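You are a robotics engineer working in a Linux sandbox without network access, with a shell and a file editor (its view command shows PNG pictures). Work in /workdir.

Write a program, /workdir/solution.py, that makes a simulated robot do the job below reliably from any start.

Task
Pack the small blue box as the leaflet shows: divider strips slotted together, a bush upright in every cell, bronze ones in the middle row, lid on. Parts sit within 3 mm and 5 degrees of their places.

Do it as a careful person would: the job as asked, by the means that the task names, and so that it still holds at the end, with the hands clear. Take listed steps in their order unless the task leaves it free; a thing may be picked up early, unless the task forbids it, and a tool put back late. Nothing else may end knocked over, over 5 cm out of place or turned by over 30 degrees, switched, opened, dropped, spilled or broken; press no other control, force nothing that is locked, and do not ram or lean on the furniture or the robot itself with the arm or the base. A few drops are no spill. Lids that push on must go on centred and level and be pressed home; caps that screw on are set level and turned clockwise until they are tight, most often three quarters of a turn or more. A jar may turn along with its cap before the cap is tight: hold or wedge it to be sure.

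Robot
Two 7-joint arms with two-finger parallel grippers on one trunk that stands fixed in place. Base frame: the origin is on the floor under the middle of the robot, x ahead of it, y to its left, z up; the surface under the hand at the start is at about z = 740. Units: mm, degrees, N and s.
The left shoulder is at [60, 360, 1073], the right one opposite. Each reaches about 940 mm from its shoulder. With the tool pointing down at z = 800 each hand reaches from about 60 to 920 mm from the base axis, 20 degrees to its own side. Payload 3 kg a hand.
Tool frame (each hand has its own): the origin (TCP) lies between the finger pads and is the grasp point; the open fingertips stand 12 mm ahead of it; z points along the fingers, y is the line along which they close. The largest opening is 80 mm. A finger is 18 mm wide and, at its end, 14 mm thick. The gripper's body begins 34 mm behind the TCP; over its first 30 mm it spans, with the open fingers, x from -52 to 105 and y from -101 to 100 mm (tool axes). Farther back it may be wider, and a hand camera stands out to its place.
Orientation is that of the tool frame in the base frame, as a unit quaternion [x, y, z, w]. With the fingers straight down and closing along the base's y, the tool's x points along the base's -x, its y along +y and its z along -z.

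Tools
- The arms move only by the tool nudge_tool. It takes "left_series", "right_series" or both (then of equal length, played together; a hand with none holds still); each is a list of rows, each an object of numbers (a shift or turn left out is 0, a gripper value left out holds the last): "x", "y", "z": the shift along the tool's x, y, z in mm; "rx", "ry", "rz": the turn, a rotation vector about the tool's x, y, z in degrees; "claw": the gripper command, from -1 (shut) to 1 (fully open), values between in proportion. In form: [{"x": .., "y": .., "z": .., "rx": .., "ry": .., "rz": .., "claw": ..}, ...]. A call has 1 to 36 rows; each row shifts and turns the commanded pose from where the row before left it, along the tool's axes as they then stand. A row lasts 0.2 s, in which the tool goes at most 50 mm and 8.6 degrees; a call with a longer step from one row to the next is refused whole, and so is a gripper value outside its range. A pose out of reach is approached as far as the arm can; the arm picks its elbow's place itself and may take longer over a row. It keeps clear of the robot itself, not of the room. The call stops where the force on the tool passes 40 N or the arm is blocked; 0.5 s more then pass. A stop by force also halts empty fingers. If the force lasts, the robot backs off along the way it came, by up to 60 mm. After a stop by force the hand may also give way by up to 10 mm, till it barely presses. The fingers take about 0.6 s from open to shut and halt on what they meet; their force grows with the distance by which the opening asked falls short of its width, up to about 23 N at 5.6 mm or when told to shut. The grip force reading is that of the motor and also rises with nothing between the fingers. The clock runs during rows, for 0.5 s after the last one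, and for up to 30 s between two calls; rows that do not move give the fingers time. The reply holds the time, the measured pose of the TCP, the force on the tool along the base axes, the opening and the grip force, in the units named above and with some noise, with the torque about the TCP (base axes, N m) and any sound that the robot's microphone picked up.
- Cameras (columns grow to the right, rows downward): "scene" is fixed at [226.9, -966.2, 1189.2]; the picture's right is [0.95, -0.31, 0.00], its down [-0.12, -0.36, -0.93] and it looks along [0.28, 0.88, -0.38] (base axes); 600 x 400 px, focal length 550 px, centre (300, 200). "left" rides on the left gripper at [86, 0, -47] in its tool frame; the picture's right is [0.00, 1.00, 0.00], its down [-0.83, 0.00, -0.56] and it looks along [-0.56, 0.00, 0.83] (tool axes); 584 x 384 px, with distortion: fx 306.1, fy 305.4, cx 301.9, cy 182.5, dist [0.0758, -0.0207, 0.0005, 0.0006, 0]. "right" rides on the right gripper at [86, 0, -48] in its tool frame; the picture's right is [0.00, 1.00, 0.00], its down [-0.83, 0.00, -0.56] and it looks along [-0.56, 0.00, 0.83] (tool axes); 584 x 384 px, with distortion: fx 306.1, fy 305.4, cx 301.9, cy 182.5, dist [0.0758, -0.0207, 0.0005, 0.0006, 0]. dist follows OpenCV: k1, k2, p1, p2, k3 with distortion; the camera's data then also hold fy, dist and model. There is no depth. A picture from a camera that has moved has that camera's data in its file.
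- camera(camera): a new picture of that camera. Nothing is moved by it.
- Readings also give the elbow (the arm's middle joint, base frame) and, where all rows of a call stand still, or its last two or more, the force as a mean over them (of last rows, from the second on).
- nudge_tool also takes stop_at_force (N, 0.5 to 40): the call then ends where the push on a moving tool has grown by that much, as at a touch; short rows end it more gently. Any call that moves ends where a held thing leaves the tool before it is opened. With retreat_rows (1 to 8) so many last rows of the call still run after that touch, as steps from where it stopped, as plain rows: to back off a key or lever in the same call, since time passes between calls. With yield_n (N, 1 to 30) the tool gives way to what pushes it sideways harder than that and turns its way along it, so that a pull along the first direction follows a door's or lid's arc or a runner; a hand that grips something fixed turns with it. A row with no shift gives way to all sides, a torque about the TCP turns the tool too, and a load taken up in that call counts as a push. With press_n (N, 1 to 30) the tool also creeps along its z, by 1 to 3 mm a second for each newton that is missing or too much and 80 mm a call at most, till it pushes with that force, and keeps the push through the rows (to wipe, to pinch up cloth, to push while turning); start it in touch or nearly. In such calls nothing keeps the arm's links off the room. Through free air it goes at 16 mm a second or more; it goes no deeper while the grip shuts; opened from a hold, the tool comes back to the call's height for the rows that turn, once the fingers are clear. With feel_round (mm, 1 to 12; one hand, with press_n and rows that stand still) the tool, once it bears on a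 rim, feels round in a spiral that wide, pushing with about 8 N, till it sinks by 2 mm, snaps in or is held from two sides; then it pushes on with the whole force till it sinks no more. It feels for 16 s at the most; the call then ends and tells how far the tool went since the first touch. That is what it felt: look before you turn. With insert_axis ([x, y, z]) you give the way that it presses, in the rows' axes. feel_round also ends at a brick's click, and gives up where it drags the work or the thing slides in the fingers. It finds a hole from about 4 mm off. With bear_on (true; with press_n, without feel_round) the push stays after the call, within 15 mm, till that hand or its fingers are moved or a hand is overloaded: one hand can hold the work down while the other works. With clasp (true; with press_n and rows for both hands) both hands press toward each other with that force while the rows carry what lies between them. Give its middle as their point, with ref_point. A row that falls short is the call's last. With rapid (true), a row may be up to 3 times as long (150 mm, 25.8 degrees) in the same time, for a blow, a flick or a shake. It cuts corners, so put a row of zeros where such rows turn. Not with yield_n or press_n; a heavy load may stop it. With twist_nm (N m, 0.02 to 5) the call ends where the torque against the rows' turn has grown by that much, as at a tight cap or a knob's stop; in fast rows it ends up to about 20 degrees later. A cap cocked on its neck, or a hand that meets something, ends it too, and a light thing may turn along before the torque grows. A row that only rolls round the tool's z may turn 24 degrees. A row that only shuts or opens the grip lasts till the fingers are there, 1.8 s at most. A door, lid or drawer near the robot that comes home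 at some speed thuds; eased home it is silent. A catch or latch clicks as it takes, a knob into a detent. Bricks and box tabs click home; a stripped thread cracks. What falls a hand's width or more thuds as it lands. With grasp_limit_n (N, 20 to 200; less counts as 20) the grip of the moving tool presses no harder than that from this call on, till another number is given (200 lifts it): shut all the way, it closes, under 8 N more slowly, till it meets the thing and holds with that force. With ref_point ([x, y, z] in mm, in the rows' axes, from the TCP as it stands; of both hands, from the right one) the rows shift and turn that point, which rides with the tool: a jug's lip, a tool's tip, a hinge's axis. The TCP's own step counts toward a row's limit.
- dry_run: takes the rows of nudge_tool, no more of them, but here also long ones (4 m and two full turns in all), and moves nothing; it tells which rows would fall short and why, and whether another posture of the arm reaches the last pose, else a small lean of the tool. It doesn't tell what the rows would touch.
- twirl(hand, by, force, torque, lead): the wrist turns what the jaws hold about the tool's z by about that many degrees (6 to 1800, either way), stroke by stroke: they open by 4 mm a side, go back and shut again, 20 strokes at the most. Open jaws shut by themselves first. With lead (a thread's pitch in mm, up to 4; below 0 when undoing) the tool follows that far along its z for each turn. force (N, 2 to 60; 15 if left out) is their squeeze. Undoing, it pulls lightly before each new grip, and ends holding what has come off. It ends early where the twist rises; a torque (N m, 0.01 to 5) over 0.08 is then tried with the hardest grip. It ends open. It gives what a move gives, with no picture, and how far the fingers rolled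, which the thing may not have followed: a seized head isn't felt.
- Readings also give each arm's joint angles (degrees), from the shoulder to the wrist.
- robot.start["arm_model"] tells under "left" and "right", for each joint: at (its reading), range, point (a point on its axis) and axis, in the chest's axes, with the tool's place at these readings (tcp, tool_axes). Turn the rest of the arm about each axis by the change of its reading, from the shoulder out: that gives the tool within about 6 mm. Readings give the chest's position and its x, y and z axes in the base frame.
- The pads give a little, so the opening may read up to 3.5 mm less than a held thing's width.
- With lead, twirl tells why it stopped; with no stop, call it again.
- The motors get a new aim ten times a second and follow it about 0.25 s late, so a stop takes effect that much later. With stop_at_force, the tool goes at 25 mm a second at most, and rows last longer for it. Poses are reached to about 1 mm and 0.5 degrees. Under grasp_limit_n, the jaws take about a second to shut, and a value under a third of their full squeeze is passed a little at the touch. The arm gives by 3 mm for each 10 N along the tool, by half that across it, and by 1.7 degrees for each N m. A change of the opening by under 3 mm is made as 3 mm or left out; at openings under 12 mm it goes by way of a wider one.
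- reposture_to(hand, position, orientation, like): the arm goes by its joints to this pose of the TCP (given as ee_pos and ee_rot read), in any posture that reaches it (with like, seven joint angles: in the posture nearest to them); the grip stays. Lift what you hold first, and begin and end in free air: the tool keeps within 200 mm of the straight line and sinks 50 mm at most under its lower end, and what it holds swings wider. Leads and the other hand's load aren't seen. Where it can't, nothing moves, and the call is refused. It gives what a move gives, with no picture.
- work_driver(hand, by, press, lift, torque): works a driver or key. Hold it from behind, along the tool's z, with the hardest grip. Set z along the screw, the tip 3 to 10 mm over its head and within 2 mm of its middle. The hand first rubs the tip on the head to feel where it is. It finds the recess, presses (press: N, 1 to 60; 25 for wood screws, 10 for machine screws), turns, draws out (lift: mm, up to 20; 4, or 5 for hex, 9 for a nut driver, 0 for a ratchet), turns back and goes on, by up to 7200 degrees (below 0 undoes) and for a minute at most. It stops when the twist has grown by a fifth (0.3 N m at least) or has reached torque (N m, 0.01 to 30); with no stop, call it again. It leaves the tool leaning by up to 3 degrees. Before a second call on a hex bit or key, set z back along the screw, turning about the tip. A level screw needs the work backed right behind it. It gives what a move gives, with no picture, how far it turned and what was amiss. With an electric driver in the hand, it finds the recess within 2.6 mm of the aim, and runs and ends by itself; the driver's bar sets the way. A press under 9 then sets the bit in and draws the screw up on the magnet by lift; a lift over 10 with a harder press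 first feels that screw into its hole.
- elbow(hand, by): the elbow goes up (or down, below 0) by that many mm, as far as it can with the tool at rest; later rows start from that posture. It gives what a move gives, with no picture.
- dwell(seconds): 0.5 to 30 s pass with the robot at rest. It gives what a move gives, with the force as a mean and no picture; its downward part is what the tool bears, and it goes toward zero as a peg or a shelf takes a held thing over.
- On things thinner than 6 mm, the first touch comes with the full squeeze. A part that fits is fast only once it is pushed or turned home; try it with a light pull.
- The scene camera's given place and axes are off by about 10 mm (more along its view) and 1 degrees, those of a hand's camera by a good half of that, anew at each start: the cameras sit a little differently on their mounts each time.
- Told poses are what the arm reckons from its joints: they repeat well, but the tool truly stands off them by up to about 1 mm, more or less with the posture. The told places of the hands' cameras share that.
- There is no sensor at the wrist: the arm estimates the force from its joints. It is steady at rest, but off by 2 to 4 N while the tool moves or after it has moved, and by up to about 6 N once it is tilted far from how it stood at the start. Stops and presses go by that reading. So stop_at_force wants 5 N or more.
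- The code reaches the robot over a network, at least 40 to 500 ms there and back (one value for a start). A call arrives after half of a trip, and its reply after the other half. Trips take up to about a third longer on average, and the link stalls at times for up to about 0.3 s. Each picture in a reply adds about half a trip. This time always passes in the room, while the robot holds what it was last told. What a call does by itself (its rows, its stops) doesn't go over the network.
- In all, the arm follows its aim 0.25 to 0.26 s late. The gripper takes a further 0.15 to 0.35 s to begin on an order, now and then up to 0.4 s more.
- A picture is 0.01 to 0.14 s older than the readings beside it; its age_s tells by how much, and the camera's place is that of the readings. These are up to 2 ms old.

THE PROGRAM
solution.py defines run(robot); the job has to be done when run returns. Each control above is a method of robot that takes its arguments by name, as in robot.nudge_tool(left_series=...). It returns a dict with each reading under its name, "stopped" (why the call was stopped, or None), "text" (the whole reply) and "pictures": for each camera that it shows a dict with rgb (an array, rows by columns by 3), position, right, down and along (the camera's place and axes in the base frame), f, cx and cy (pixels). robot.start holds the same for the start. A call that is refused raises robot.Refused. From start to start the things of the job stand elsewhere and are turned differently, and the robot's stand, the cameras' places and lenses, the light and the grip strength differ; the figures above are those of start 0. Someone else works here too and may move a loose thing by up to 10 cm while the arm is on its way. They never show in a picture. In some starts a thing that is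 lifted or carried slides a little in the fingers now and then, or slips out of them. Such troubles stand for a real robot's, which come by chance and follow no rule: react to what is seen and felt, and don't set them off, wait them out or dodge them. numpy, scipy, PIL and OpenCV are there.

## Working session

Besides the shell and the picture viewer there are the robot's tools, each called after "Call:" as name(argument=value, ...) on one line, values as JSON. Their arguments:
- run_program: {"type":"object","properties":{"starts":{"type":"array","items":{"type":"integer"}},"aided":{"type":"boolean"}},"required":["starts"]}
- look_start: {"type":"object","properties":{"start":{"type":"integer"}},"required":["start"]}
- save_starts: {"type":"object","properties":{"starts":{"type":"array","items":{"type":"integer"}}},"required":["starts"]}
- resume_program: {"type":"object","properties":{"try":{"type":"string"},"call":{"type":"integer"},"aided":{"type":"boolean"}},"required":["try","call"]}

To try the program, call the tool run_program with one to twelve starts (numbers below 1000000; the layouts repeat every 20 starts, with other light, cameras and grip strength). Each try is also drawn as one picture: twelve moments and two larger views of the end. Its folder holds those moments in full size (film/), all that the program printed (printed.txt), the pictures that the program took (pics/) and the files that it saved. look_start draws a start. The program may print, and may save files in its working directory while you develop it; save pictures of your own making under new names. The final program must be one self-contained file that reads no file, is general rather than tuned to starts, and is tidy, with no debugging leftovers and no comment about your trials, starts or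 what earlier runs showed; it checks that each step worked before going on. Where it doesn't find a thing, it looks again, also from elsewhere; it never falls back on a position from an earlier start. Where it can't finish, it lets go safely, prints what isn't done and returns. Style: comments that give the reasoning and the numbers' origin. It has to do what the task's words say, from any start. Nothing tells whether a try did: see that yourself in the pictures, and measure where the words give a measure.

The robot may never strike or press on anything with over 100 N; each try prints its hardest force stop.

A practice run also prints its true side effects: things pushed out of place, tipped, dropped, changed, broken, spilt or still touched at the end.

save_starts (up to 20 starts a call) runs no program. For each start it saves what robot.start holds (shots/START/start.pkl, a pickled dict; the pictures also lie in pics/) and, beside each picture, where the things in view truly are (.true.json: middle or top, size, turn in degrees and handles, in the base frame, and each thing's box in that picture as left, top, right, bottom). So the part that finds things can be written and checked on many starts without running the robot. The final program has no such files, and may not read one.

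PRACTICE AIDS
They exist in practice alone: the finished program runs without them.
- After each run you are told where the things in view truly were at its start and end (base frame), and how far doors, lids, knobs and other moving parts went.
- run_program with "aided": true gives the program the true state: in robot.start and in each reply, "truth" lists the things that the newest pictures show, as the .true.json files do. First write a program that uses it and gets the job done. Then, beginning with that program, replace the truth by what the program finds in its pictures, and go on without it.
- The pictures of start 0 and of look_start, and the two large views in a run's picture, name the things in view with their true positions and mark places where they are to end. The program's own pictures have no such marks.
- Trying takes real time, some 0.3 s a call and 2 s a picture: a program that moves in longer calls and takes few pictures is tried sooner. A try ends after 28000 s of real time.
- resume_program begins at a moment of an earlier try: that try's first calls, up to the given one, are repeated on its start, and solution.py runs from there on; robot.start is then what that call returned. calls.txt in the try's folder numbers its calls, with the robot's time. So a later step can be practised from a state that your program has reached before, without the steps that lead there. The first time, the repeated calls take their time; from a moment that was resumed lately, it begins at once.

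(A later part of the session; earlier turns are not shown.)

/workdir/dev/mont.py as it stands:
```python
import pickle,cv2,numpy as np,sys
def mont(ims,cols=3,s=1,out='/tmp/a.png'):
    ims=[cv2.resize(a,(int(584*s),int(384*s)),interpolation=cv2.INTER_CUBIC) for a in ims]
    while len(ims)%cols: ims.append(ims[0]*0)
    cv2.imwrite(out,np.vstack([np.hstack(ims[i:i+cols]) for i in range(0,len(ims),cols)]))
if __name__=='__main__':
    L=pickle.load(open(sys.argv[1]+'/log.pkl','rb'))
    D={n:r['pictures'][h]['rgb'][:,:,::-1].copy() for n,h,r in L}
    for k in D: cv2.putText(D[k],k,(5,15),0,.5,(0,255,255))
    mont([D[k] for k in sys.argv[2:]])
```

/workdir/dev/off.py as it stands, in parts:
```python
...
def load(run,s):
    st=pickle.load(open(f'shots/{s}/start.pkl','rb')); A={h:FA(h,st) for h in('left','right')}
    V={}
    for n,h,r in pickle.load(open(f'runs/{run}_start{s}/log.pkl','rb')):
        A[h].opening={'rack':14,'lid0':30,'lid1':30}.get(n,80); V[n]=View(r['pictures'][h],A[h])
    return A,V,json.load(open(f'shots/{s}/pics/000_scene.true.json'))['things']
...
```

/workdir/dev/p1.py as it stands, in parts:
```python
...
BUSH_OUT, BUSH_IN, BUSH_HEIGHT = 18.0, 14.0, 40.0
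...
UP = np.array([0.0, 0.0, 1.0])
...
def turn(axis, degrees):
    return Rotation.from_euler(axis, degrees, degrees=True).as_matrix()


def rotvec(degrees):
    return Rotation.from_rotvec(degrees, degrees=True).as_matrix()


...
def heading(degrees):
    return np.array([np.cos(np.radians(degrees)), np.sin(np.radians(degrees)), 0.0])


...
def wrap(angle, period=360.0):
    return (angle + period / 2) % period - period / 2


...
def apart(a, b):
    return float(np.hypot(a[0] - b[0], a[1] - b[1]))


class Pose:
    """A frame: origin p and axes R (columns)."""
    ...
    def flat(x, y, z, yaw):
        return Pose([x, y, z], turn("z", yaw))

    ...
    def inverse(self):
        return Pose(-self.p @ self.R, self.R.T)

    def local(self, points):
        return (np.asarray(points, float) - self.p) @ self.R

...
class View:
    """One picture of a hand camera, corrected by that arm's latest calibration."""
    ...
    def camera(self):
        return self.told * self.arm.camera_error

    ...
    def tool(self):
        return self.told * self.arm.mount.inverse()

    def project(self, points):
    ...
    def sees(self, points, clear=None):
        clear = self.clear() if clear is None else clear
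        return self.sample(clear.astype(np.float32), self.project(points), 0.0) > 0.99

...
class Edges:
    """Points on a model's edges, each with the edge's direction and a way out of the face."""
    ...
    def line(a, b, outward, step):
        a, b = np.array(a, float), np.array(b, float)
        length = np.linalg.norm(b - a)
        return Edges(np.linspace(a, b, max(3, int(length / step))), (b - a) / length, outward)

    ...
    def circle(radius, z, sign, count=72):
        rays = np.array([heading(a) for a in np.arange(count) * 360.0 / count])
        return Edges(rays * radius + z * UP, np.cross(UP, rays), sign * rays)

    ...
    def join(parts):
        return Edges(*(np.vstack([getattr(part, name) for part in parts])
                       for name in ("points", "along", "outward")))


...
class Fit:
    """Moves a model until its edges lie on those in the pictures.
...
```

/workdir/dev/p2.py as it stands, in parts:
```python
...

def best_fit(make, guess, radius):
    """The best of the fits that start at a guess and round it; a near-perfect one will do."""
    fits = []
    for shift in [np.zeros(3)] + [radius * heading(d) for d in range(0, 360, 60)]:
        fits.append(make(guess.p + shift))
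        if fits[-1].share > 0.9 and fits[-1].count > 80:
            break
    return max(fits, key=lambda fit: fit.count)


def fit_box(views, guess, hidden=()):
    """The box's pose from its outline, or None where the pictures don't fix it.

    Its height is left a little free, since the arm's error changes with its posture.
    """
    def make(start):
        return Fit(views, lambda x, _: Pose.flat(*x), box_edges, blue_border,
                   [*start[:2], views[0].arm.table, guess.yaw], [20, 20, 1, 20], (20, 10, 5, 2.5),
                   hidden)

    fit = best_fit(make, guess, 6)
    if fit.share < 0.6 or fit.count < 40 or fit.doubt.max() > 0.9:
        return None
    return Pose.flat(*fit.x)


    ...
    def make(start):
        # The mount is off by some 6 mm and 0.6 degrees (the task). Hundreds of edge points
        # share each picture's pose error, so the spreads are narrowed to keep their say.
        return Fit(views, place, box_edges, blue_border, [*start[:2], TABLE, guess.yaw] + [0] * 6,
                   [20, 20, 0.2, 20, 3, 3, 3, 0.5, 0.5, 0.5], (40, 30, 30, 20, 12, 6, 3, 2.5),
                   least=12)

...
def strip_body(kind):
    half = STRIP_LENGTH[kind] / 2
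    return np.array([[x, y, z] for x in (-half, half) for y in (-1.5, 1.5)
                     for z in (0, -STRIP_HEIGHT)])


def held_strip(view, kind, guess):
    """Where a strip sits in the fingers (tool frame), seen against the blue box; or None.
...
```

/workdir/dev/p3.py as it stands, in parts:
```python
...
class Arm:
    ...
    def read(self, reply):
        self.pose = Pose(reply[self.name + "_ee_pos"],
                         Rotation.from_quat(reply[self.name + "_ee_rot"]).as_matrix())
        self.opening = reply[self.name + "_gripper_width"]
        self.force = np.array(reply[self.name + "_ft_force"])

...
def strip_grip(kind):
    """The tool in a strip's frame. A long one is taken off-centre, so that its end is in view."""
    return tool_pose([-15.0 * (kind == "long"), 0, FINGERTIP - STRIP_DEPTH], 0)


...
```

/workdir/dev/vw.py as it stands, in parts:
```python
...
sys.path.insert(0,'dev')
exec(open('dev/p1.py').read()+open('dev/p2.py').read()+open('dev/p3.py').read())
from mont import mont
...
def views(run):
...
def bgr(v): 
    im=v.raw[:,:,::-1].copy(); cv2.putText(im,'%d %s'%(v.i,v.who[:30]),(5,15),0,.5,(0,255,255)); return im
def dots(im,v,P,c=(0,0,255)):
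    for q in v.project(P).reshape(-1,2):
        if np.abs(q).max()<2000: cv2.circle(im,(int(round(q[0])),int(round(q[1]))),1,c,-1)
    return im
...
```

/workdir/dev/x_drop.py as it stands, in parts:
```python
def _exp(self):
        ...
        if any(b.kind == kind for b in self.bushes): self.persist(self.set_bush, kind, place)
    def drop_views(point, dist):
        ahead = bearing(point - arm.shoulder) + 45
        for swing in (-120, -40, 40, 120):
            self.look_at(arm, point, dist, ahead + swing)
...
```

View /tmp/a.png

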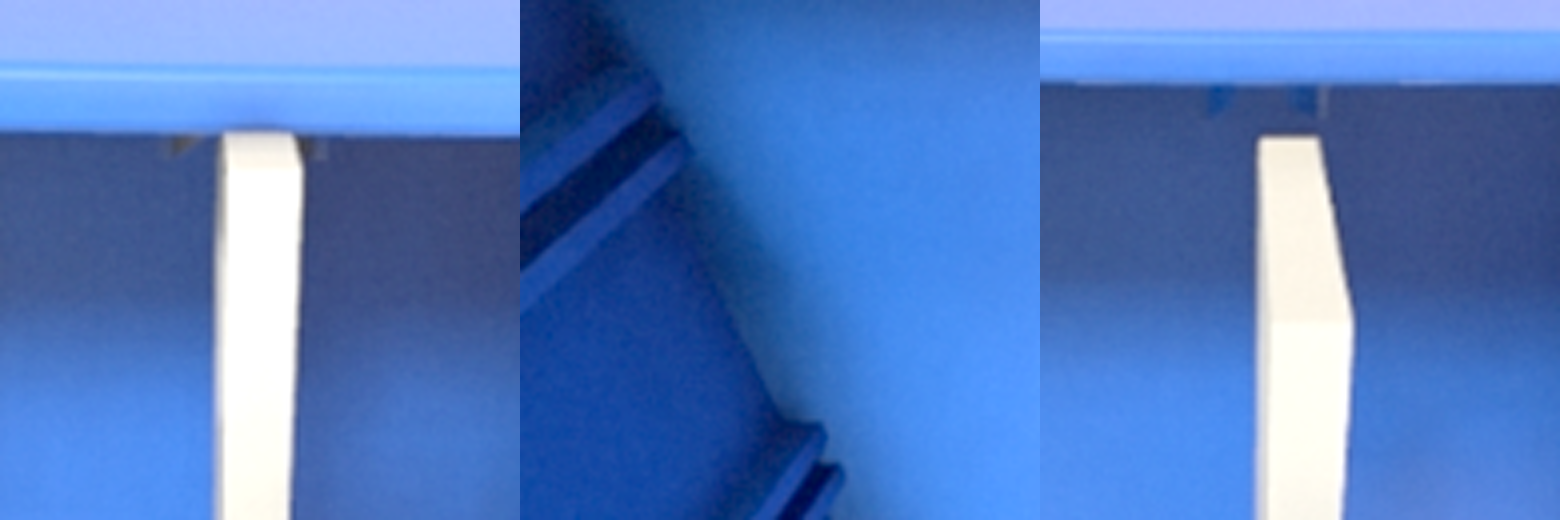

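```bash
cd /workdir; cat > dev/t18.py <<'E'
exec(open('dev/vw.py').read())
R=[]
for d in sys.argv[1:]:
    V=views(d)
    for a,v in zip(V,V[1:]):
        if a.who.startswith('set_strip') and v.who.startswith('set_strip') and v.opening<3.2 and a.opening<3.2:
            S=[t for t in v.truth if 'strip' in t['name'] and t['centre'][2]>785]; B=[t for t in v.truth if 'small' in t['name']]
            if not S or not B: continue
            kind=S[0]['name'].split()[0]; nom=strip_grip(kind).inverse()
            if nom.R[0,0]*1>0: pass
            tr=v.tool.local(np.array(S[0]['centre'])+[0,0,16]); h=held_strip(v,kind,nom)
            c=B[0]['centre']; hid=[(u.tool*nom)(strip_body(kind)) for u in(a,v)]
            G=Pose.flat(c[0],c[1],740,B[0]['yaw']); b=fit_box([a,v],G,hid); b1=fit_box([v],G,hid)
            if b is None or b1 is None: continue
            e=v.tool.R.T@(b.p-G.p); e1=v.tool.R.T@(b1.p-G.p)
            R.append([kind=='long',*(nom.p-tr)[:2],*((h.p-tr)[:2] if h else (np.nan,)*2),*e[:2],*e1[:2]])
R=np.array(R); np.save('/tmp/R.npy',R)
for k in(1,0):
    r=R[R[:,0]==k][:,1:]; print('long' if k else 'short',len(r))
    for n,x in (('nominal-true',r[:,0:2]),('held-true',r[:,2:4]),('box-true',r[:,4:6]),('box1-true',r[:,6:8]),('nom-box',r[:,0:2]-r[:,4:6]),('held-box',r[:,2:4]-r[:,4:6]),('held-box1',r[:,2:4]-r[:,6:8])): print('  ',n,np.nanmean(x,0),np.nanstd(x,0))
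E
python dev/t18.py $(ls runs | grep "^007\|^008\|^010")
```

```text
long 34
   nominal-true [0.11 0.29] [1.46 0.76]
   held-true [0.16 0.26] [0.58 0.71]
   box-true [-0.44  0.19] [0.96 0.71]
   box1-true [-0.34  0.19] [0.47 0.7 ]
   nom-box [0.56 0.1 ] [1.28 0.75]
   held-box [0.61 0.07] [0.83 0.34]
   held-box1 [0.5  0.07] [0.41 0.33]
short 56
   nominal-true [ 0.44 -0.38] [1.42 0.51]
   held-true [ 0.58 -0.45] [1.03 0.49]
   box-true [-0.02 -0.48] [0.66 0.45]
   box1-true [-1.28 -0.55] [3.55 1.1 ]
   nom-box [0.46 0.1 ] [1.07 0.64]
   held-box [0.64 0.03] [0.65 0.47]
   held-box1 [1.98 0.1 ] [3.7  1.15]
```

```bash
cd /workdir; python - <<'E'
p=open('dev/p2.py').read()
old=p[p.index('def best_fit'):p.index('def fit_box')]
new='''def best_fit(make, guess, radius):
    """The fit that starts at the guess, if it is good; else the best of those that start round it."""
    fits = [make(guess.p)]
    if fits[0].share < 0.68 or apart(fits[0].x, guess.p) > radius / 2:
        fits += [make(guess.p + radius * heading(d)) for d in range(0, 360, 60)]
    return max(fits, key=lambda fit: fit.share - 0.01 * apart(fit.x, guess.p))


'''
p=p.replace(old,new); open('dev/p2.py','w').write(p)
p=open('dev/t18.py').read()
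p=p.replace("            R.append(","            if d in('010_start12','010_start1','008_start1'): print(d,kind,'nom',(nom.p-tr)[:2],'held',(h.p-tr)[:2] if h else 0,'box',e,e1)\n            R.append(")
open('dev/t18.py','w').write(p)
E
python dev/t18.py $(ls runs | grep "^007\|^008\|^010")
```

```text
008_start1 long nom [-1.2  -0.13] held [-0.35 -0.5 ] box [-0.75 -0.35  0.38] [-0.76 -0.29  0.61]
008_start1 long nom [-1.05 -0.3 ] held [-0.04 -0.63] box [-0.41 -0.44  0.49] [-0.41 -0.41  0.45]
008_start1 short nom [-0.38 -0.1 ] held [ 1.42 -0.67] box [ 0.58 -1.19  0.64] [ 0.62 -1.21  0.61]
008_start1 short nom [ 0.46 -0.27] held [ 2.04 -0.87] box [ 0.57 -0.33  0.43] [ 0.56 -0.33  0.48]
008_start1 short nom [-0.9  -0.13] held [ 1.04 -0.73] box [-0.04 -1.17  0.36] [-0.09 -1.34  0.19]
010_start1 long nom [-1.39  0.48] held [-0.7  0. ] box [-0.59 -0.48  0.28] [-0.59 -0.37  0.35]
010_start1 long nom [-0.8   0.46] held [-0.16  0.03] box [-0.52 -0.36 -0.04] [-0.52 -0.39  0.05]
010_start1 short nom [ 0.78 -0.66] held [ 1.71 -1.33] box [-0.14 -1.09  0.19] [-0.23 -1.2   0.36]
010_start1 short nom [ 0.74 -0.11] held [ 2.13 -0.85] box [ 0.   -1.19  0.15] [ 0.06 -1.12  0.12]
010_start1 short nom [ 0.13 -0.13] held [ 2.02 -1.01] box [ 0.35 -0.83  0.12] [ 0.14 -0.87  0.03]
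010_start12 long nom [-1.08  1.32] held [-0.06  0.44] box [-0.78  0.14 -0.07] [-0.8   0.08 -0.08]
long 34
   nominal-true [0.11 0.29] [1.46 0.76]
   held-true [0.16 0.26] [0.58 0.71]
   box-true [-0.32  0.19] [0.5  0.71]
   box1-true [-0.34  0.19] [0.47 0.7 ]
   nom-box [0.43 0.11] [1.15 0.75]
   held-box [0.48 0.07] [0.4  0.34]
   held-box1 [0.5  0.07] [0.41 0.33]
short 56
   nominal-true [ 0.44 -0.38] [1.42 0.51]
   held-true [ 0.58 -0.45] [1.03 0.49]
   box-true [-0.02 -0.48] [0.66 0.45]
   box1-true [-0.26 -0.46] [1.69 0.56]
   nom-box [0.46 0.1 ] [1.07 0.64]
   held-box [0.64 0.03] [0.65 0.47]
   held-box1 [0.89 0.01] [1.74 0.63]
```

```bash
cd /workdir; cat dev/p1.py dev/p2.py dev/p3.py > solution.py; cat >> solution.py <<'E'
import pickle
def run(robot):
    f = open("log.txt", "w"); out = []
    for k in range(15):
        r = robot.nudge_tool(left_series=[{"z": 3.0}], stop_at_force=8)
        c = robot.camera(camera="left"); t = c["truth"]; t = t["things"] if isinstance(t, dict) else t
        print(k, r["left_ee_pos"], r["left_ft_force"], r["left_moment"], bool(r["stopped"]), [(x["centre"], x["yaw"], x["tilt"], x["foot_top_z"]) for x in t if x["name"].startswith(("small", "long"))][:2], file=f)
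        out.append((c["pictures"]["left"], r["left_ee_pos"]))
    pickle.dump(out, open("pics.pkl", "wb"))
E
```

```text
(no output)
```

Call:
resume_program(try="010_start12", call=54, aided=true)

```text
start 12: the program ran to its end; ended at 139 s after 30 calls; force stops 0; side effects: db long0 is still touched; picture: runs/012_start12/film.png
truly, at the start (base frame, mm): small transit box middle [534.0, -17.0, 763.0], turned 72.0 degrees; long divider strip middle [460.0, 276.0, 762.0], turned -92.0 degrees; long divider strip middle [490.0, 275.0, 762.0], turned -92.0 degrees; short divider strip middle [370.0, 279.0, 762.0], turned -92.0 degrees; short divider strip middle [400.0, 278.0, 762.0], turned -92.0 degrees; short divider strip middle [430.0, 277.0, 762.0], turned -92.0 degrees; steel bush middle [560.0, -203.0, 760.0], turned -111.0 degrees; steel bush middle [506.0, -452.0, 760.0], turned 159.0 degrees; steel bush middle [610.0, -365.0, 760.0], turned 155.0 degrees; steel bush middle [434.0, -164.0, 760.0], turned 13.0 degrees; bronze bush middle [683.0, -400.0, 760.0], turned 73.0 degrees; bronze bush middle [518.0, -536.0, 760.0], turned 11.0 degrees; bronze bush middle [672.0, -81.0, 760.0], turned -66.0 degrees; bronze bush middle [410.0, -342.0, 760.0], turned 179.0 degrees; steel bush middle [354.0, -422.0, 760.0], turned 112.0 degrees; steel bush middle [525.0, -344.0, 760.0], turned -74.0 degrees
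truly, at the end (base frame, mm): small transit box middle [535.0, -18.0, 763.0], turned 72.0 degrees; long divider strip middle [556.0, -25.0, 760.0], turned -108.0 degrees; long divider strip middle [490.0, 275.0, 762.0], turned -92.0 degrees; short divider strip middle [370.0, 279.0, 762.0], turned -92.0 degrees; short divider strip middle [400.0, 278.0, 762.0], turned -92.0 degrees; short divider strip middle [430.0, 277.0, 762.0], turned -92.0 degrees; steel bush middle [560.0, -203.0, 760.0], turned -111.0 degrees; steel bush middle [506.0, -452.0, 760.0], turned 159.0 degrees; steel bush middle [610.0, -365.0, 760.0], turned 155.0 degrees; steel bush middle [434.0, -164.0, 760.0], turned 13.0 degrees; bronze bush middle [683.0, -400.0, 760.0], turned 73.0 degrees; bronze bush middle [518.0, -536.0, 760.0], turned 11.0 degrees; bronze bush middle [672.0, -81.0, 760.0], turned -66.0 degrees; bronze bush middle [410.0, -342.0, 760.0], turned 179.0 degrees; steel bush middle [354.0, -422.0, 760.0], turned 112.0 degrees; steel bush middle [525.0, -344.0, 760.0], turned -74.0 degrees
```

```bash
cd /workdir; cut -c1-175 runs/012_start12/log.txt; cat > /tmp/q.py <<'E'
exec(open('dev/vw.py').read())
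V=views('010_start12'); a=V[-1].arm; nom=strip_grip('long').inverse()
print([t for t in V[-1].truth if 'long' in t['name']][0])
for p,ee in pickle.load(open('runs/012_start12/pics.pkl','rb')):
    v=View(p,a); f=Fit([v],lambda x,_:Pose.flat(*x),box_edges,blue_border,[534,-18,740,72],[20,20,.1,20],(20,10,5,2.5),[(v.tool*nom)(strip_body('long'))])
    print(ee[2],f.x,'%.2f'%f.share)
E
python /tmp/q.py
```

```text
0 [560.4, -11.2, 810.7] [-0.7, 1.0, -1.5] [-0.05, -0.06, 0.03] False [([534.0, -17.0, 763.0], 72.0, 0, [740.0, 787.0]), ([557.0, -25.0, 802.0], -108.0, 0, [785.0, 818.0])]
1 [560.4, -11.2, 807.7] [-1.2, 0.4, -0.4] [0.06, -0.16, 0.09] False [([534.0, -17.0, 763.0], 72.0, 0, [740.0, 787.0]), ([557.0, -25.0, 799.0], -108.0, 0, [782.0, 815.0])]
2 [560.5, -11.2, 804.6] [0.0, 1.0, 0.4] [-0.01, -0.12, 0.1] False [([534.0, -17.0, 763.0], 72.0, 0, [740.0, 787.0]), ([557.0, -25.0, 796.0], -108.0, 0, [779.0, 812.0])]
3 [560.4, -11.2, 801.9] [1.4, 1.6, 0.0] [-0.04, 0.0, 0.04] False [([534.0, -17.0, 763.0], 72.0, 0, [740.0, 787.0]), ([557.0, -25.0, 793.0], -108.0, 0, [777.0, 810.0])]
4 [560.5, -11.2, 798.9] [0.4, 1.3, -0.6] [-0.05, -0.16, 0.02] False [([535.0, -17.0, 763.0], 72.0, 0, [740.0, 787.0]), ([557.0, -25.0, 790.0], -108.0, 0, [773.0, 806.0])]
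5 [560.2, -11.2, 796.3] [-0.1, 0.2, 0.2] [0.1, -0.13, -0.02] False [([535.0, -17.0, 763.0], 72.0, 0, [740.0, 787.0]), ([556.0, -25.0, 787.0], -108.0, 0, [771.0, 804.0])]
6 [560.4, -11.2, 793.1] [0.1, -0.3, 0.8] [0.08, -0.17, 0.08] False [([535.0, -17.0, 763.0], 72.0, 0, [740.0, 787.0]), ([556.0, -25.0, 784.0], -108.0, 0, [768.0, 800.0])]
7 [560.1, -11.2, 789.6] [0.5, -1.1, 0.0] [0.17, -0.24, 0.01] False [([535.0, -17.0, 763.0], 72.0, 0, [740.0, 787.0]), ([556.0, -25.0, 781.0], -108.0, 0, [765.0, 797.0])]
8 [560.2, -11.1, 785.9] [-0.4, 0.2, 1.6] [0.17, -0.23, 0.14] False [([535.0, -17.0, 763.0], 72.0, 0, [740.0, 787.0]), ([556.0, -25.0, 777.0], -108.0, 0, [761.0, 794.0])]
9 [560.3, -11.4, 783.8] [0.5, 0.5, 1.0] [0.14, -0.05, 0.2] False [([535.0, -17.0, 763.0], 72.0, 0, [740.0, 787.0]), ([556.0, -25.0, 775.0], -108.0, 0, [759.0, 791.0])]
10 [560.2, -11.4, 780.8] [-1.0, -0.2, 1.9] [0.13, -0.2, 0.14] False [([535.0, -18.0, 763.0], 72.0, 0, [740.0, 787.0]), ([556.0, -25.0, 772.0], -108.0, 0, [756.0, 788.0])]
11 [560.3, -11.4, 777.7] [-0.8, -0.1, 0.4] [0.03, -0.1, 0.12] False [([535.0, -18.0, 763.0], 72.0, 0, [740.0, 787.0]), ([556.0, -25.0, 769.0], -108.0, 0, [753.0, 785.0])]
12 [560.1, -11.2, 774.5] [0.0, 0.8, 1.1] [-0.07, -0.06, 0.06] False [([535.0, -18.0, 763.0], 72.0, 0, [740.0, 787.0]), ([556.0, -25.0, 766.0], -108.0, 0, [750.0, 782.0])]
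13 [560.1, -11.4, 771.8] [0.4, 0.4, 0.9] [0.04, -0.06, -0.06] False [([535.0, -18.0, 763.0], 72.0, 0, [740.0, 787.0]), ([556.0, -25.0, 763.0], -108.0, 0, [747.0, 779.0])]
14 [560.1, -11.3, 769.4] [-0.6, 0.1, -0.3] [0.06, -0.14, 0.0] False [([535.0, -18.0, 763.0], 72.0, 0, [740.0, 787.0]), ([556.0, -25.0, 760.0], -108.0, 0, [744.0, 777.0])]
{'name': 'long divider strip', 'centre': [556.0, -26.0, 786.0], 'size': [172.0, 3.0, 32.0], 'yaw': -108.0, 'tilt': 6, 'foot_top_z': [761.0, 810.0]}
810.7 [533.88 -17.89 739.88  72.12] 0.94
807.7 [534.01 -17.94 739.83  72.12] 0.89
804.6 [533.76 -18.1  740.05  72.09] 0.86
801.9 [533.77 -17.94 739.99  72.07] 0.84
798.9 [534.89 -18.56 740.05  72.15] 0.85
796.3 [534.81 -18.51 740.12  72.17] 0.80
793.1 [534.97 -18.72 739.93  72.21] 0.81
789.6 [535.05 -18.75 739.88  72.19] 0.79
785.9 [534.93 -18.76 740.05  72.21] 0.77
783.8 [534.83 -18.58 739.97  72.22] 0.77
780.8 [534.88 -18.79 740.01  72.24] 0.75
777.7 [535.01 -18.74 740.01  72.24] 0.75
774.5 [535.   -18.79 740.    72.2 ] 0.75
771.8 [535.2  -19.03 740.01  72.24] 0.74
769.4 [535.24 -19.15 740.01  72.22] 0.74
```

```bash
cd /workdir; cat > dev/t19.py <<'E'
exec(open('dev/vw.py').read())
import re
num=lambda s:[float(x) for x in re.findall(r'-?\d+\.?\d*',s)]
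R=[]
for d in sys.argv[1:]:
    L=[l for l in open(f'runs/{d}/log.txt').read().split('\n') if '>>' not in l]; V=views(d)
    for k,l in enumerate(L):
        if 'held_strip' in l and 'P[' in l and 'LOOK' in L[k-1]:
            i=int(L[k-1].split('LOOK')[1].split()[0])
            if i+1>=len(V) or not V[i+1].who.startswith('set_strip'): continue
            P=num(l.split('P[')[1].split('x [')[0]); X=num(l.split('x [')[1]); v=V[i]; kind='long' if P[0]<-8 else 'short'
            nom=strip_grip(kind).inverse(); h=held_strip(v,kind,nom)
            if h is None: continue
            b0=num(L[k+1].split('P[')[1]); B0=fit_box([V[i-1],v],Pose.flat(b0[0],b0[1],740,b0[3]),[(u.tool*nom)(strip_body(kind)) for u in(V[i-1],v)]); B1=fit_box([V[i+1]],B0)
            if B1 is None: continue
            go=np.array(num(L[k+2].split('[')[1])[:3]); lo=np.array(num(L[k+3].split('[')[1])[:3])
            T=v.tool; out=[]
            for p in(go,lo):
                c=B0.local(Pose(p,T.R)(h.p)); pl=np.array([0,22*np.sign(c[1]),0]) if kind=='long' else np.array([44*round(c[0]/44),0,0])
                out+=list((T.R.T@B0.R@(c-pl))[:2])
            dd=T.R.T@(B1.p-B0.p); yawerr=wrap((T*h).yaw-B0.yaw,90)
            R.append([kind=='long',*out,dd[0],dd[1],h.p[1],wrap(h.yaw,180),yawerr]); 
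            if abs(dd[1])>.9 or abs(dd[0])>2: print(d,kind,np.array(R[-1][1:]))
R=np.array(R)
for k in(1,0):
    r=R[R[:,0]==k][:,1:]; print(len(r),'gox goy lox loy dx dy hy hyaw yawerr\n',r.mean(0),'\n',r.std(0),'\n corr dy',np.corrcoef(r.T)[5],'\n corr dx',np.corrcoef(r.T)[4])
E
python dev/t19.py $(ls runs | grep "^008\|^010")
```

```text
008_start1 long [ 0.73  0.56  0.39  0.36 -2.04  0.28 -0.37 -0.13 -0.05]
008_start1 long [-0.57  0.6   0.24  0.99 -2.07  0.68 -0.33 -0.1   0.29]
008_start1 short [ 0.12 -0.02 -0.87  0.34  2.73 -0.18 -0.56  0.05  0.01]
008_start10 long [-0.07 -0.64 -0.68 -0.16 -1.06  1.99 -0.99 -0.1   0.01]
008_start10 long [ 0.69  0.29  0.04  0.55 -0.88  1.5  -0.25 -0.05 -0.05]
008_start6 long [ 0.27  0.42 -1.15 -0.07 -0.84  1.31 -0.    0.36 -0.38]
008_start6 short [-0.38 -0.23 -0.37 -0.13 -0.35 -1.    0.67  0.21 -0.32]
008_start9 long [-0.01 -0.09  0.95 -0.03 -0.33 -1.02  0.43 -0.19  0.27]
010_start0 long [-0.66  0.34 -0.34  0.58 -0.85  0.97 -0.45 -0.07  0.07]
010_start0 short [ 0.19  0.2  -0.28 -0.16 -0.03 -0.95 -0.12 -0.26  0.09]
010_start1 long [-0.68 -0.63 -0.55  0.17 -3.34  0.11 -0.48 -0.07  0.11]
010_start10 long [ 0.28 -0.2   0.99  0.39 -0.35  1.93 -0.83 -0.06  0.31]
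010_start10 long [ 0.18  0.39  0.39 -0.18 -0.06  1.07  0.01 -0.03 -0.06]
010_start3 short [ 0.64 -0.24  0.24 -0.08  0.83 -1.16  0.78  0.08  0.04]
30 gox goy lox loy dx dy hy hyaw yawerr
 [-0.02  0.1  -0.11  0.11 -0.85  0.35 -0.15 -0.02  0.01] 
 [0.41 0.36 0.55 0.36 0.84 0.67 0.57 0.14 0.19] 
 corr dy [ 0.11  0.   -0.13  0.25  0.03  1.   -0.2   0.14 -0.11] 
 corr dx [ 0.26  0.17  0.22 -0.22  1.    0.03 -0.02  0.25 -0.11]
40 gox goy lox loy dx dy hy hyaw yawerr
 [ 0.09  0.08 -0.24  0.1  -0.37 -0.17 -0.16 -0.06  0.09] 
 [0.32 0.37 0.48 0.33 0.95 0.42 0.48 0.14 0.18] 
 corr dy [-0.13  0.22 -0.16  0.49 -0.27  1.   -0.48 -0.1   0.05] 
 corr dx [ 0.38 -0.17  0.33 -0.06  1.   -0.27  0.45 -0.22  0.14]
```

```bash
cd /workdir; cat > dev/stray.py <<'E'
class Stray:
    """A fallen bush in any attitude: its centre and its axis, which points level or upward."""

    def __init__(self, centre, axis):
        self.centre, self.axis = centre, axis if axis[2] >= 0 else -axis

    @property
    def tilt(self):
        return np.degrees(np.arccos(self.axis[2]))


def tube_edges():
    """What shows of a bush whose z leans toward the eye and whose x points to it."""
    half = BUSH_HEIGHT / 2 - 0.5
    far = Edges.circle(BUSH_OUT, -half, 1, 24)
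    front = far.points[:, 0] > 0
    return Edges.join(
        [Edges.circle(radius, half, 1, 20) for radius in (BUSH_OUT, BUSH_IN)]
        + [Edges(far.points[front], far.along[front], far.outward[front])]
        + [Edges.line([0, y, 3 - half], [0, y, half - 3], [0, y, 0], 4.0)
           for y in (-BUSH_OUT, BUSH_OUT)])


TUBE_EDGES = tube_edges()


def tube_axes(centre, axes, eye):
    """For each axis, the frame in which TUBE_EDGES are the edges seen from the eye."""
    axes = axes * np.where(axes @ (eye - centre) < 0, -1, 1)[:, None]
    across = np.cross(axes, eye - centre)
    across /= np.linalg.norm(across, axis=1)[:, None] + 1e-9
    return np.stack([np.cross(across, axes), across, axes], -1)


def edge_maps(view):
    """For each of 8 directions, how clearly an edge runs that way near each pixel (0 to 1)."""
    image = cv2.GaussianBlur(np.log(view.rgb + 15), (0, 0), 0.8)
    du, dv = (cv2.Sobel(image, -1, *order) / 8 for order in ((1, 0), (0, 1)))
    doubled = ((du + 1j * dv) ** 2).mean(-1)
    strength, clear = np.minimum(np.sqrt(np.abs(doubled)) / 0.04, 1), view.clear()
    maps = []
    for k in range(8):
        along = np.maximum(-np.cos(np.angle(doubled) - k * np.pi / 4), 0) ** 2
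        spread = cv2.GaussianBlur(cv2.dilate(strength * along, np.ones((3, 3))), (0, 0), 1.2)
        maps.append(np.pad(np.where(clear, spread, 0.25), 1, constant_values=0.25))
    return np.array(maps, np.float32)


def rank_strays(views, maps, middle, heights, axes):
    """The best of all bushes on a 3 mm raster within 21 mm of a place, and its score."""
    steps = np.arange(-21.0, 22, 3)
    centres = np.array([[middle[0] + x, middle[1] + y, z]
                        for x in steps for y in steps for z in heights])
    middle = centres.mean(0)
    total, count = np.zeros((len(centres), len(axes))), 0
    for view, layers in zip(views, maps):
        if view.sees(middle[None])[0]:
            frames = tube_axes(middle, axes, view.camera.p)
            points, ahead = (view.project(middle + p @ frames.transpose(0, 2, 1)) for p in
                             (TUBE_EDGES.points, TUBE_EDGES.points + TUBE_EDGES.along))
            run = ahead - points
            layer = np.round(np.arctan2(run[..., 1], run[..., 0]) * 8 / np.pi).astype(int) % 8
            # Nearby, the bush looks the same but for its size.
            size = view.camera.local(middle)[2] / view.camera.local(centres)[:, 2]
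            u, v = ((view.project(centres)[:, i, None, None] + 1.5 + size[:, None, None]
                     * (points - view.project(middle))[..., i]).astype(np.int32)
                    .clip(0, layers.shape[2 - i] - 1) for i in (0, 1))
            total += layers[layer, v, u].mean(-1)
            count += 1
    place, axis = np.unravel_index(total.argmax(), total.shape)
    return total.max() / max(count, 2), Stray(centres[place], axes[axis])


def fit_stray(views, guess):
    def moved(x):
        first = tube_axes(guess.centre, guess.axis[None], guess.centre + [0.6, 0.8, 0.3])[0]
        return Stray(guess.centre + x[:3], first @ rotvec([x[3], x[4], 0]) @ UP)

    def place(x, view):
        stray = moved(x)
        return Pose(stray.centre, tube_axes(stray.centre, stray.axis[None], view.camera.p)[0])

    fit = Fit(views, place, lambda eye: TUBE_EDGES, any_border, [0] * 5, [3, 3, 3, 8, 8],
              (6, 4, 3, 2), snug=1.2)
    return fit.share, moved(fit.x)


LEVEL_AXES = np.array([heading(a) for a in range(0, 180, 12)])
ALL_AXES = np.vstack([LEVEL_AXES] + [
    [turn("z", a) @ turn("y", tilt) @ UP
     for a in np.arange(0, 360, 360 / max(1, round(24 * np.sin(np.radians(tilt)))))]
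    for tilt in (0, 15, 35, 52, 70)])
E
cat > /tmp/q.py <<'E'
exec(open('dev/vw.py').read()); exec(open('dev/stray.py').read())
print(len(ALL_AXES),len(TUBE_EDGES.points))
ims=[]
for r in (0,1,3,7,10,11,13):
    V=views('010_start%d'%r); D=[v for v in V if 'drop_views' in v.who][:4]
    b=D[0].truth[0]; B=Pose.flat(b['centre'][0],b['centre'][1],740,b['yaw'])
    T={tuple(t['centre']):t for v in V[D[0].i:] for t in v.truth if 'bush' in t['name'] and t['centre'][2]>765}
    t0=time.time(); M=[edge_maps(v) for v in D]
    C=sorted([rank_strays(D,M,B([x,y,0]),740+np.arange(40,68,4.),ALL_AXES) for x in(-66,-22,22,66) for y in(-44,0,44)],key=lambda c:-c[0])
    print(r,'%.1fs'%(time.time()-t0),len(T)); im=bgr(D[1])
    for s,g in C[:5]:
        sh,f=fit_stray(D,g); t=min(T.values(),key=lambda t:np.linalg.norm(f.centre-t['centre'])) if T else None
        print('    %.2f share %.2f'%(s,sh),B.local(f.centre).round(),'tilt %.0f'%f.tilt,('err',(f.centre-t['centre']).round(1),t['tilt']) if t and np.linalg.norm(f.centre-t['centre'])<12 else '')
        if sh>.55: dots(im,D[1],Pose(f.centre,tube_axes(f.centre,f.axis[None],D[1].camera.p)[0])(TUBE_EDGES.points))
    ims.append(im)
mont(ims,cols=3,s=.8)
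E
python /tmp/q.py | cut -c1-130
```

```text
78 68
0 5.1s 2
    0.84 share 0.85 [ 18. -38.  48.] tilt 50 ('err', array([ 0.1, -0.4, -0.4]), 50)
    0.80 share 0.81 [-21. -42.  46.] tilt 63 
    0.77 share 0.50 [66. 42. 38.] tilt 70 
    0.75 share 0.56 [-21.  43.  41.] tilt 69 
    0.75 share 0.53 [-66.  -1.  42.] tilt 53 
1 4.7s 2
    0.86 share 0.86 [-4.  7. 55.] tilt 0 ('err', array([ 0.4,  0. , -1. ]), 0)
    0.77 share 0.88 [ 68. -40.  46.] tilt 57 ('err', array([ 0.6, -0.4, -0.5]), 57)
    0.74 share 0.54 [-63.  -1.  40.] tilt 89 
    0.73 share 0.41 [ 21. -44.  41.] tilt 74 
    0.72 share 0.54 [-65.  42.  38.] tilt 85 
3 4.6s 2
    0.86 share 0.79 [-22. -41.  41.] tilt 51 ('err', array([ 0.1,  0.3, -0.8]), 52)
    0.82 share 0.58 [-19.  43.  40.] tilt 71 
    0.78 share 0.78 [56. 29. 63.] tilt 0 ('err', array([-0.9, -0.1, -0.6]), 0)
    0.78 share 0.48 [-62.  44.  40.] tilt 71 
    0.78 share 0.50 [-22.  -0.  41.] tilt 89 
7 4.3s 1
    0.84 share 0.79 [-25.  38.  48.] tilt 50 
    0.80 share 0.51 [-68.  41.  49.] tilt 70 ('err', array([-0.7,  0. ,  3. ]), 120)
    0.78 share 0.51 [69. 41. 42.] tilt 51 
    0.77 share 0.45 [19. 41. 41.] tilt 70 
    0.76 share 0.52 [-66. -42.  38.] tilt 70 
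10 4.8s 1
    0.84 share 0.82 [ 0. -3. 63.] tilt 0 ('err', array([-1.3,  0. , -1.2]), 0)
    0.80 share 0.82 [ 0. -3. 63.] tilt 0 ('err', array([-1.3,  0. , -1.2]), 0)
    0.77 share 0.59 [65. -0. 40.] tilt 88 
    0.77 share 0.73 [-22. -40.  48.] tilt 47 
    0.76 share 0.55 [-63.  -0.  38.] tilt 86 
11 4.3s 3
    0.85 share 0.78 [25. -1. 42.] tilt 51 ('err', array([ 0.7, -0.8,  0. ]), 51)
    0.82 share 0.59 [ 62. -42.  43.] tilt 70 
    0.82 share 0.70 [ 5. 39. 53.] tilt 85 ('err', array([ 0.7, -0.4,  0.1]), 97)
    0.80 share 0.77 [-22.   0.  43.] tilt 52 ('err', array([ 0.6, -0.1,  0.5]), 53)
    0.76 share 0.54 [-23. -45.  42.] tilt 89 
13 4.6s 0
    0.89 share 0.85 [-20.  -3.  64.] tilt 0 
    0.82 share 0.64 [ 40. -30.  59.] tilt 13 
    0.79 share 0.53 [21. 44. 43.] tilt 66 
    0.76 share 0.58 [-19.  43.  42.] tilt 74 
    0.76 share 0.57 [-64.  42.  39.] tilt 73 
```

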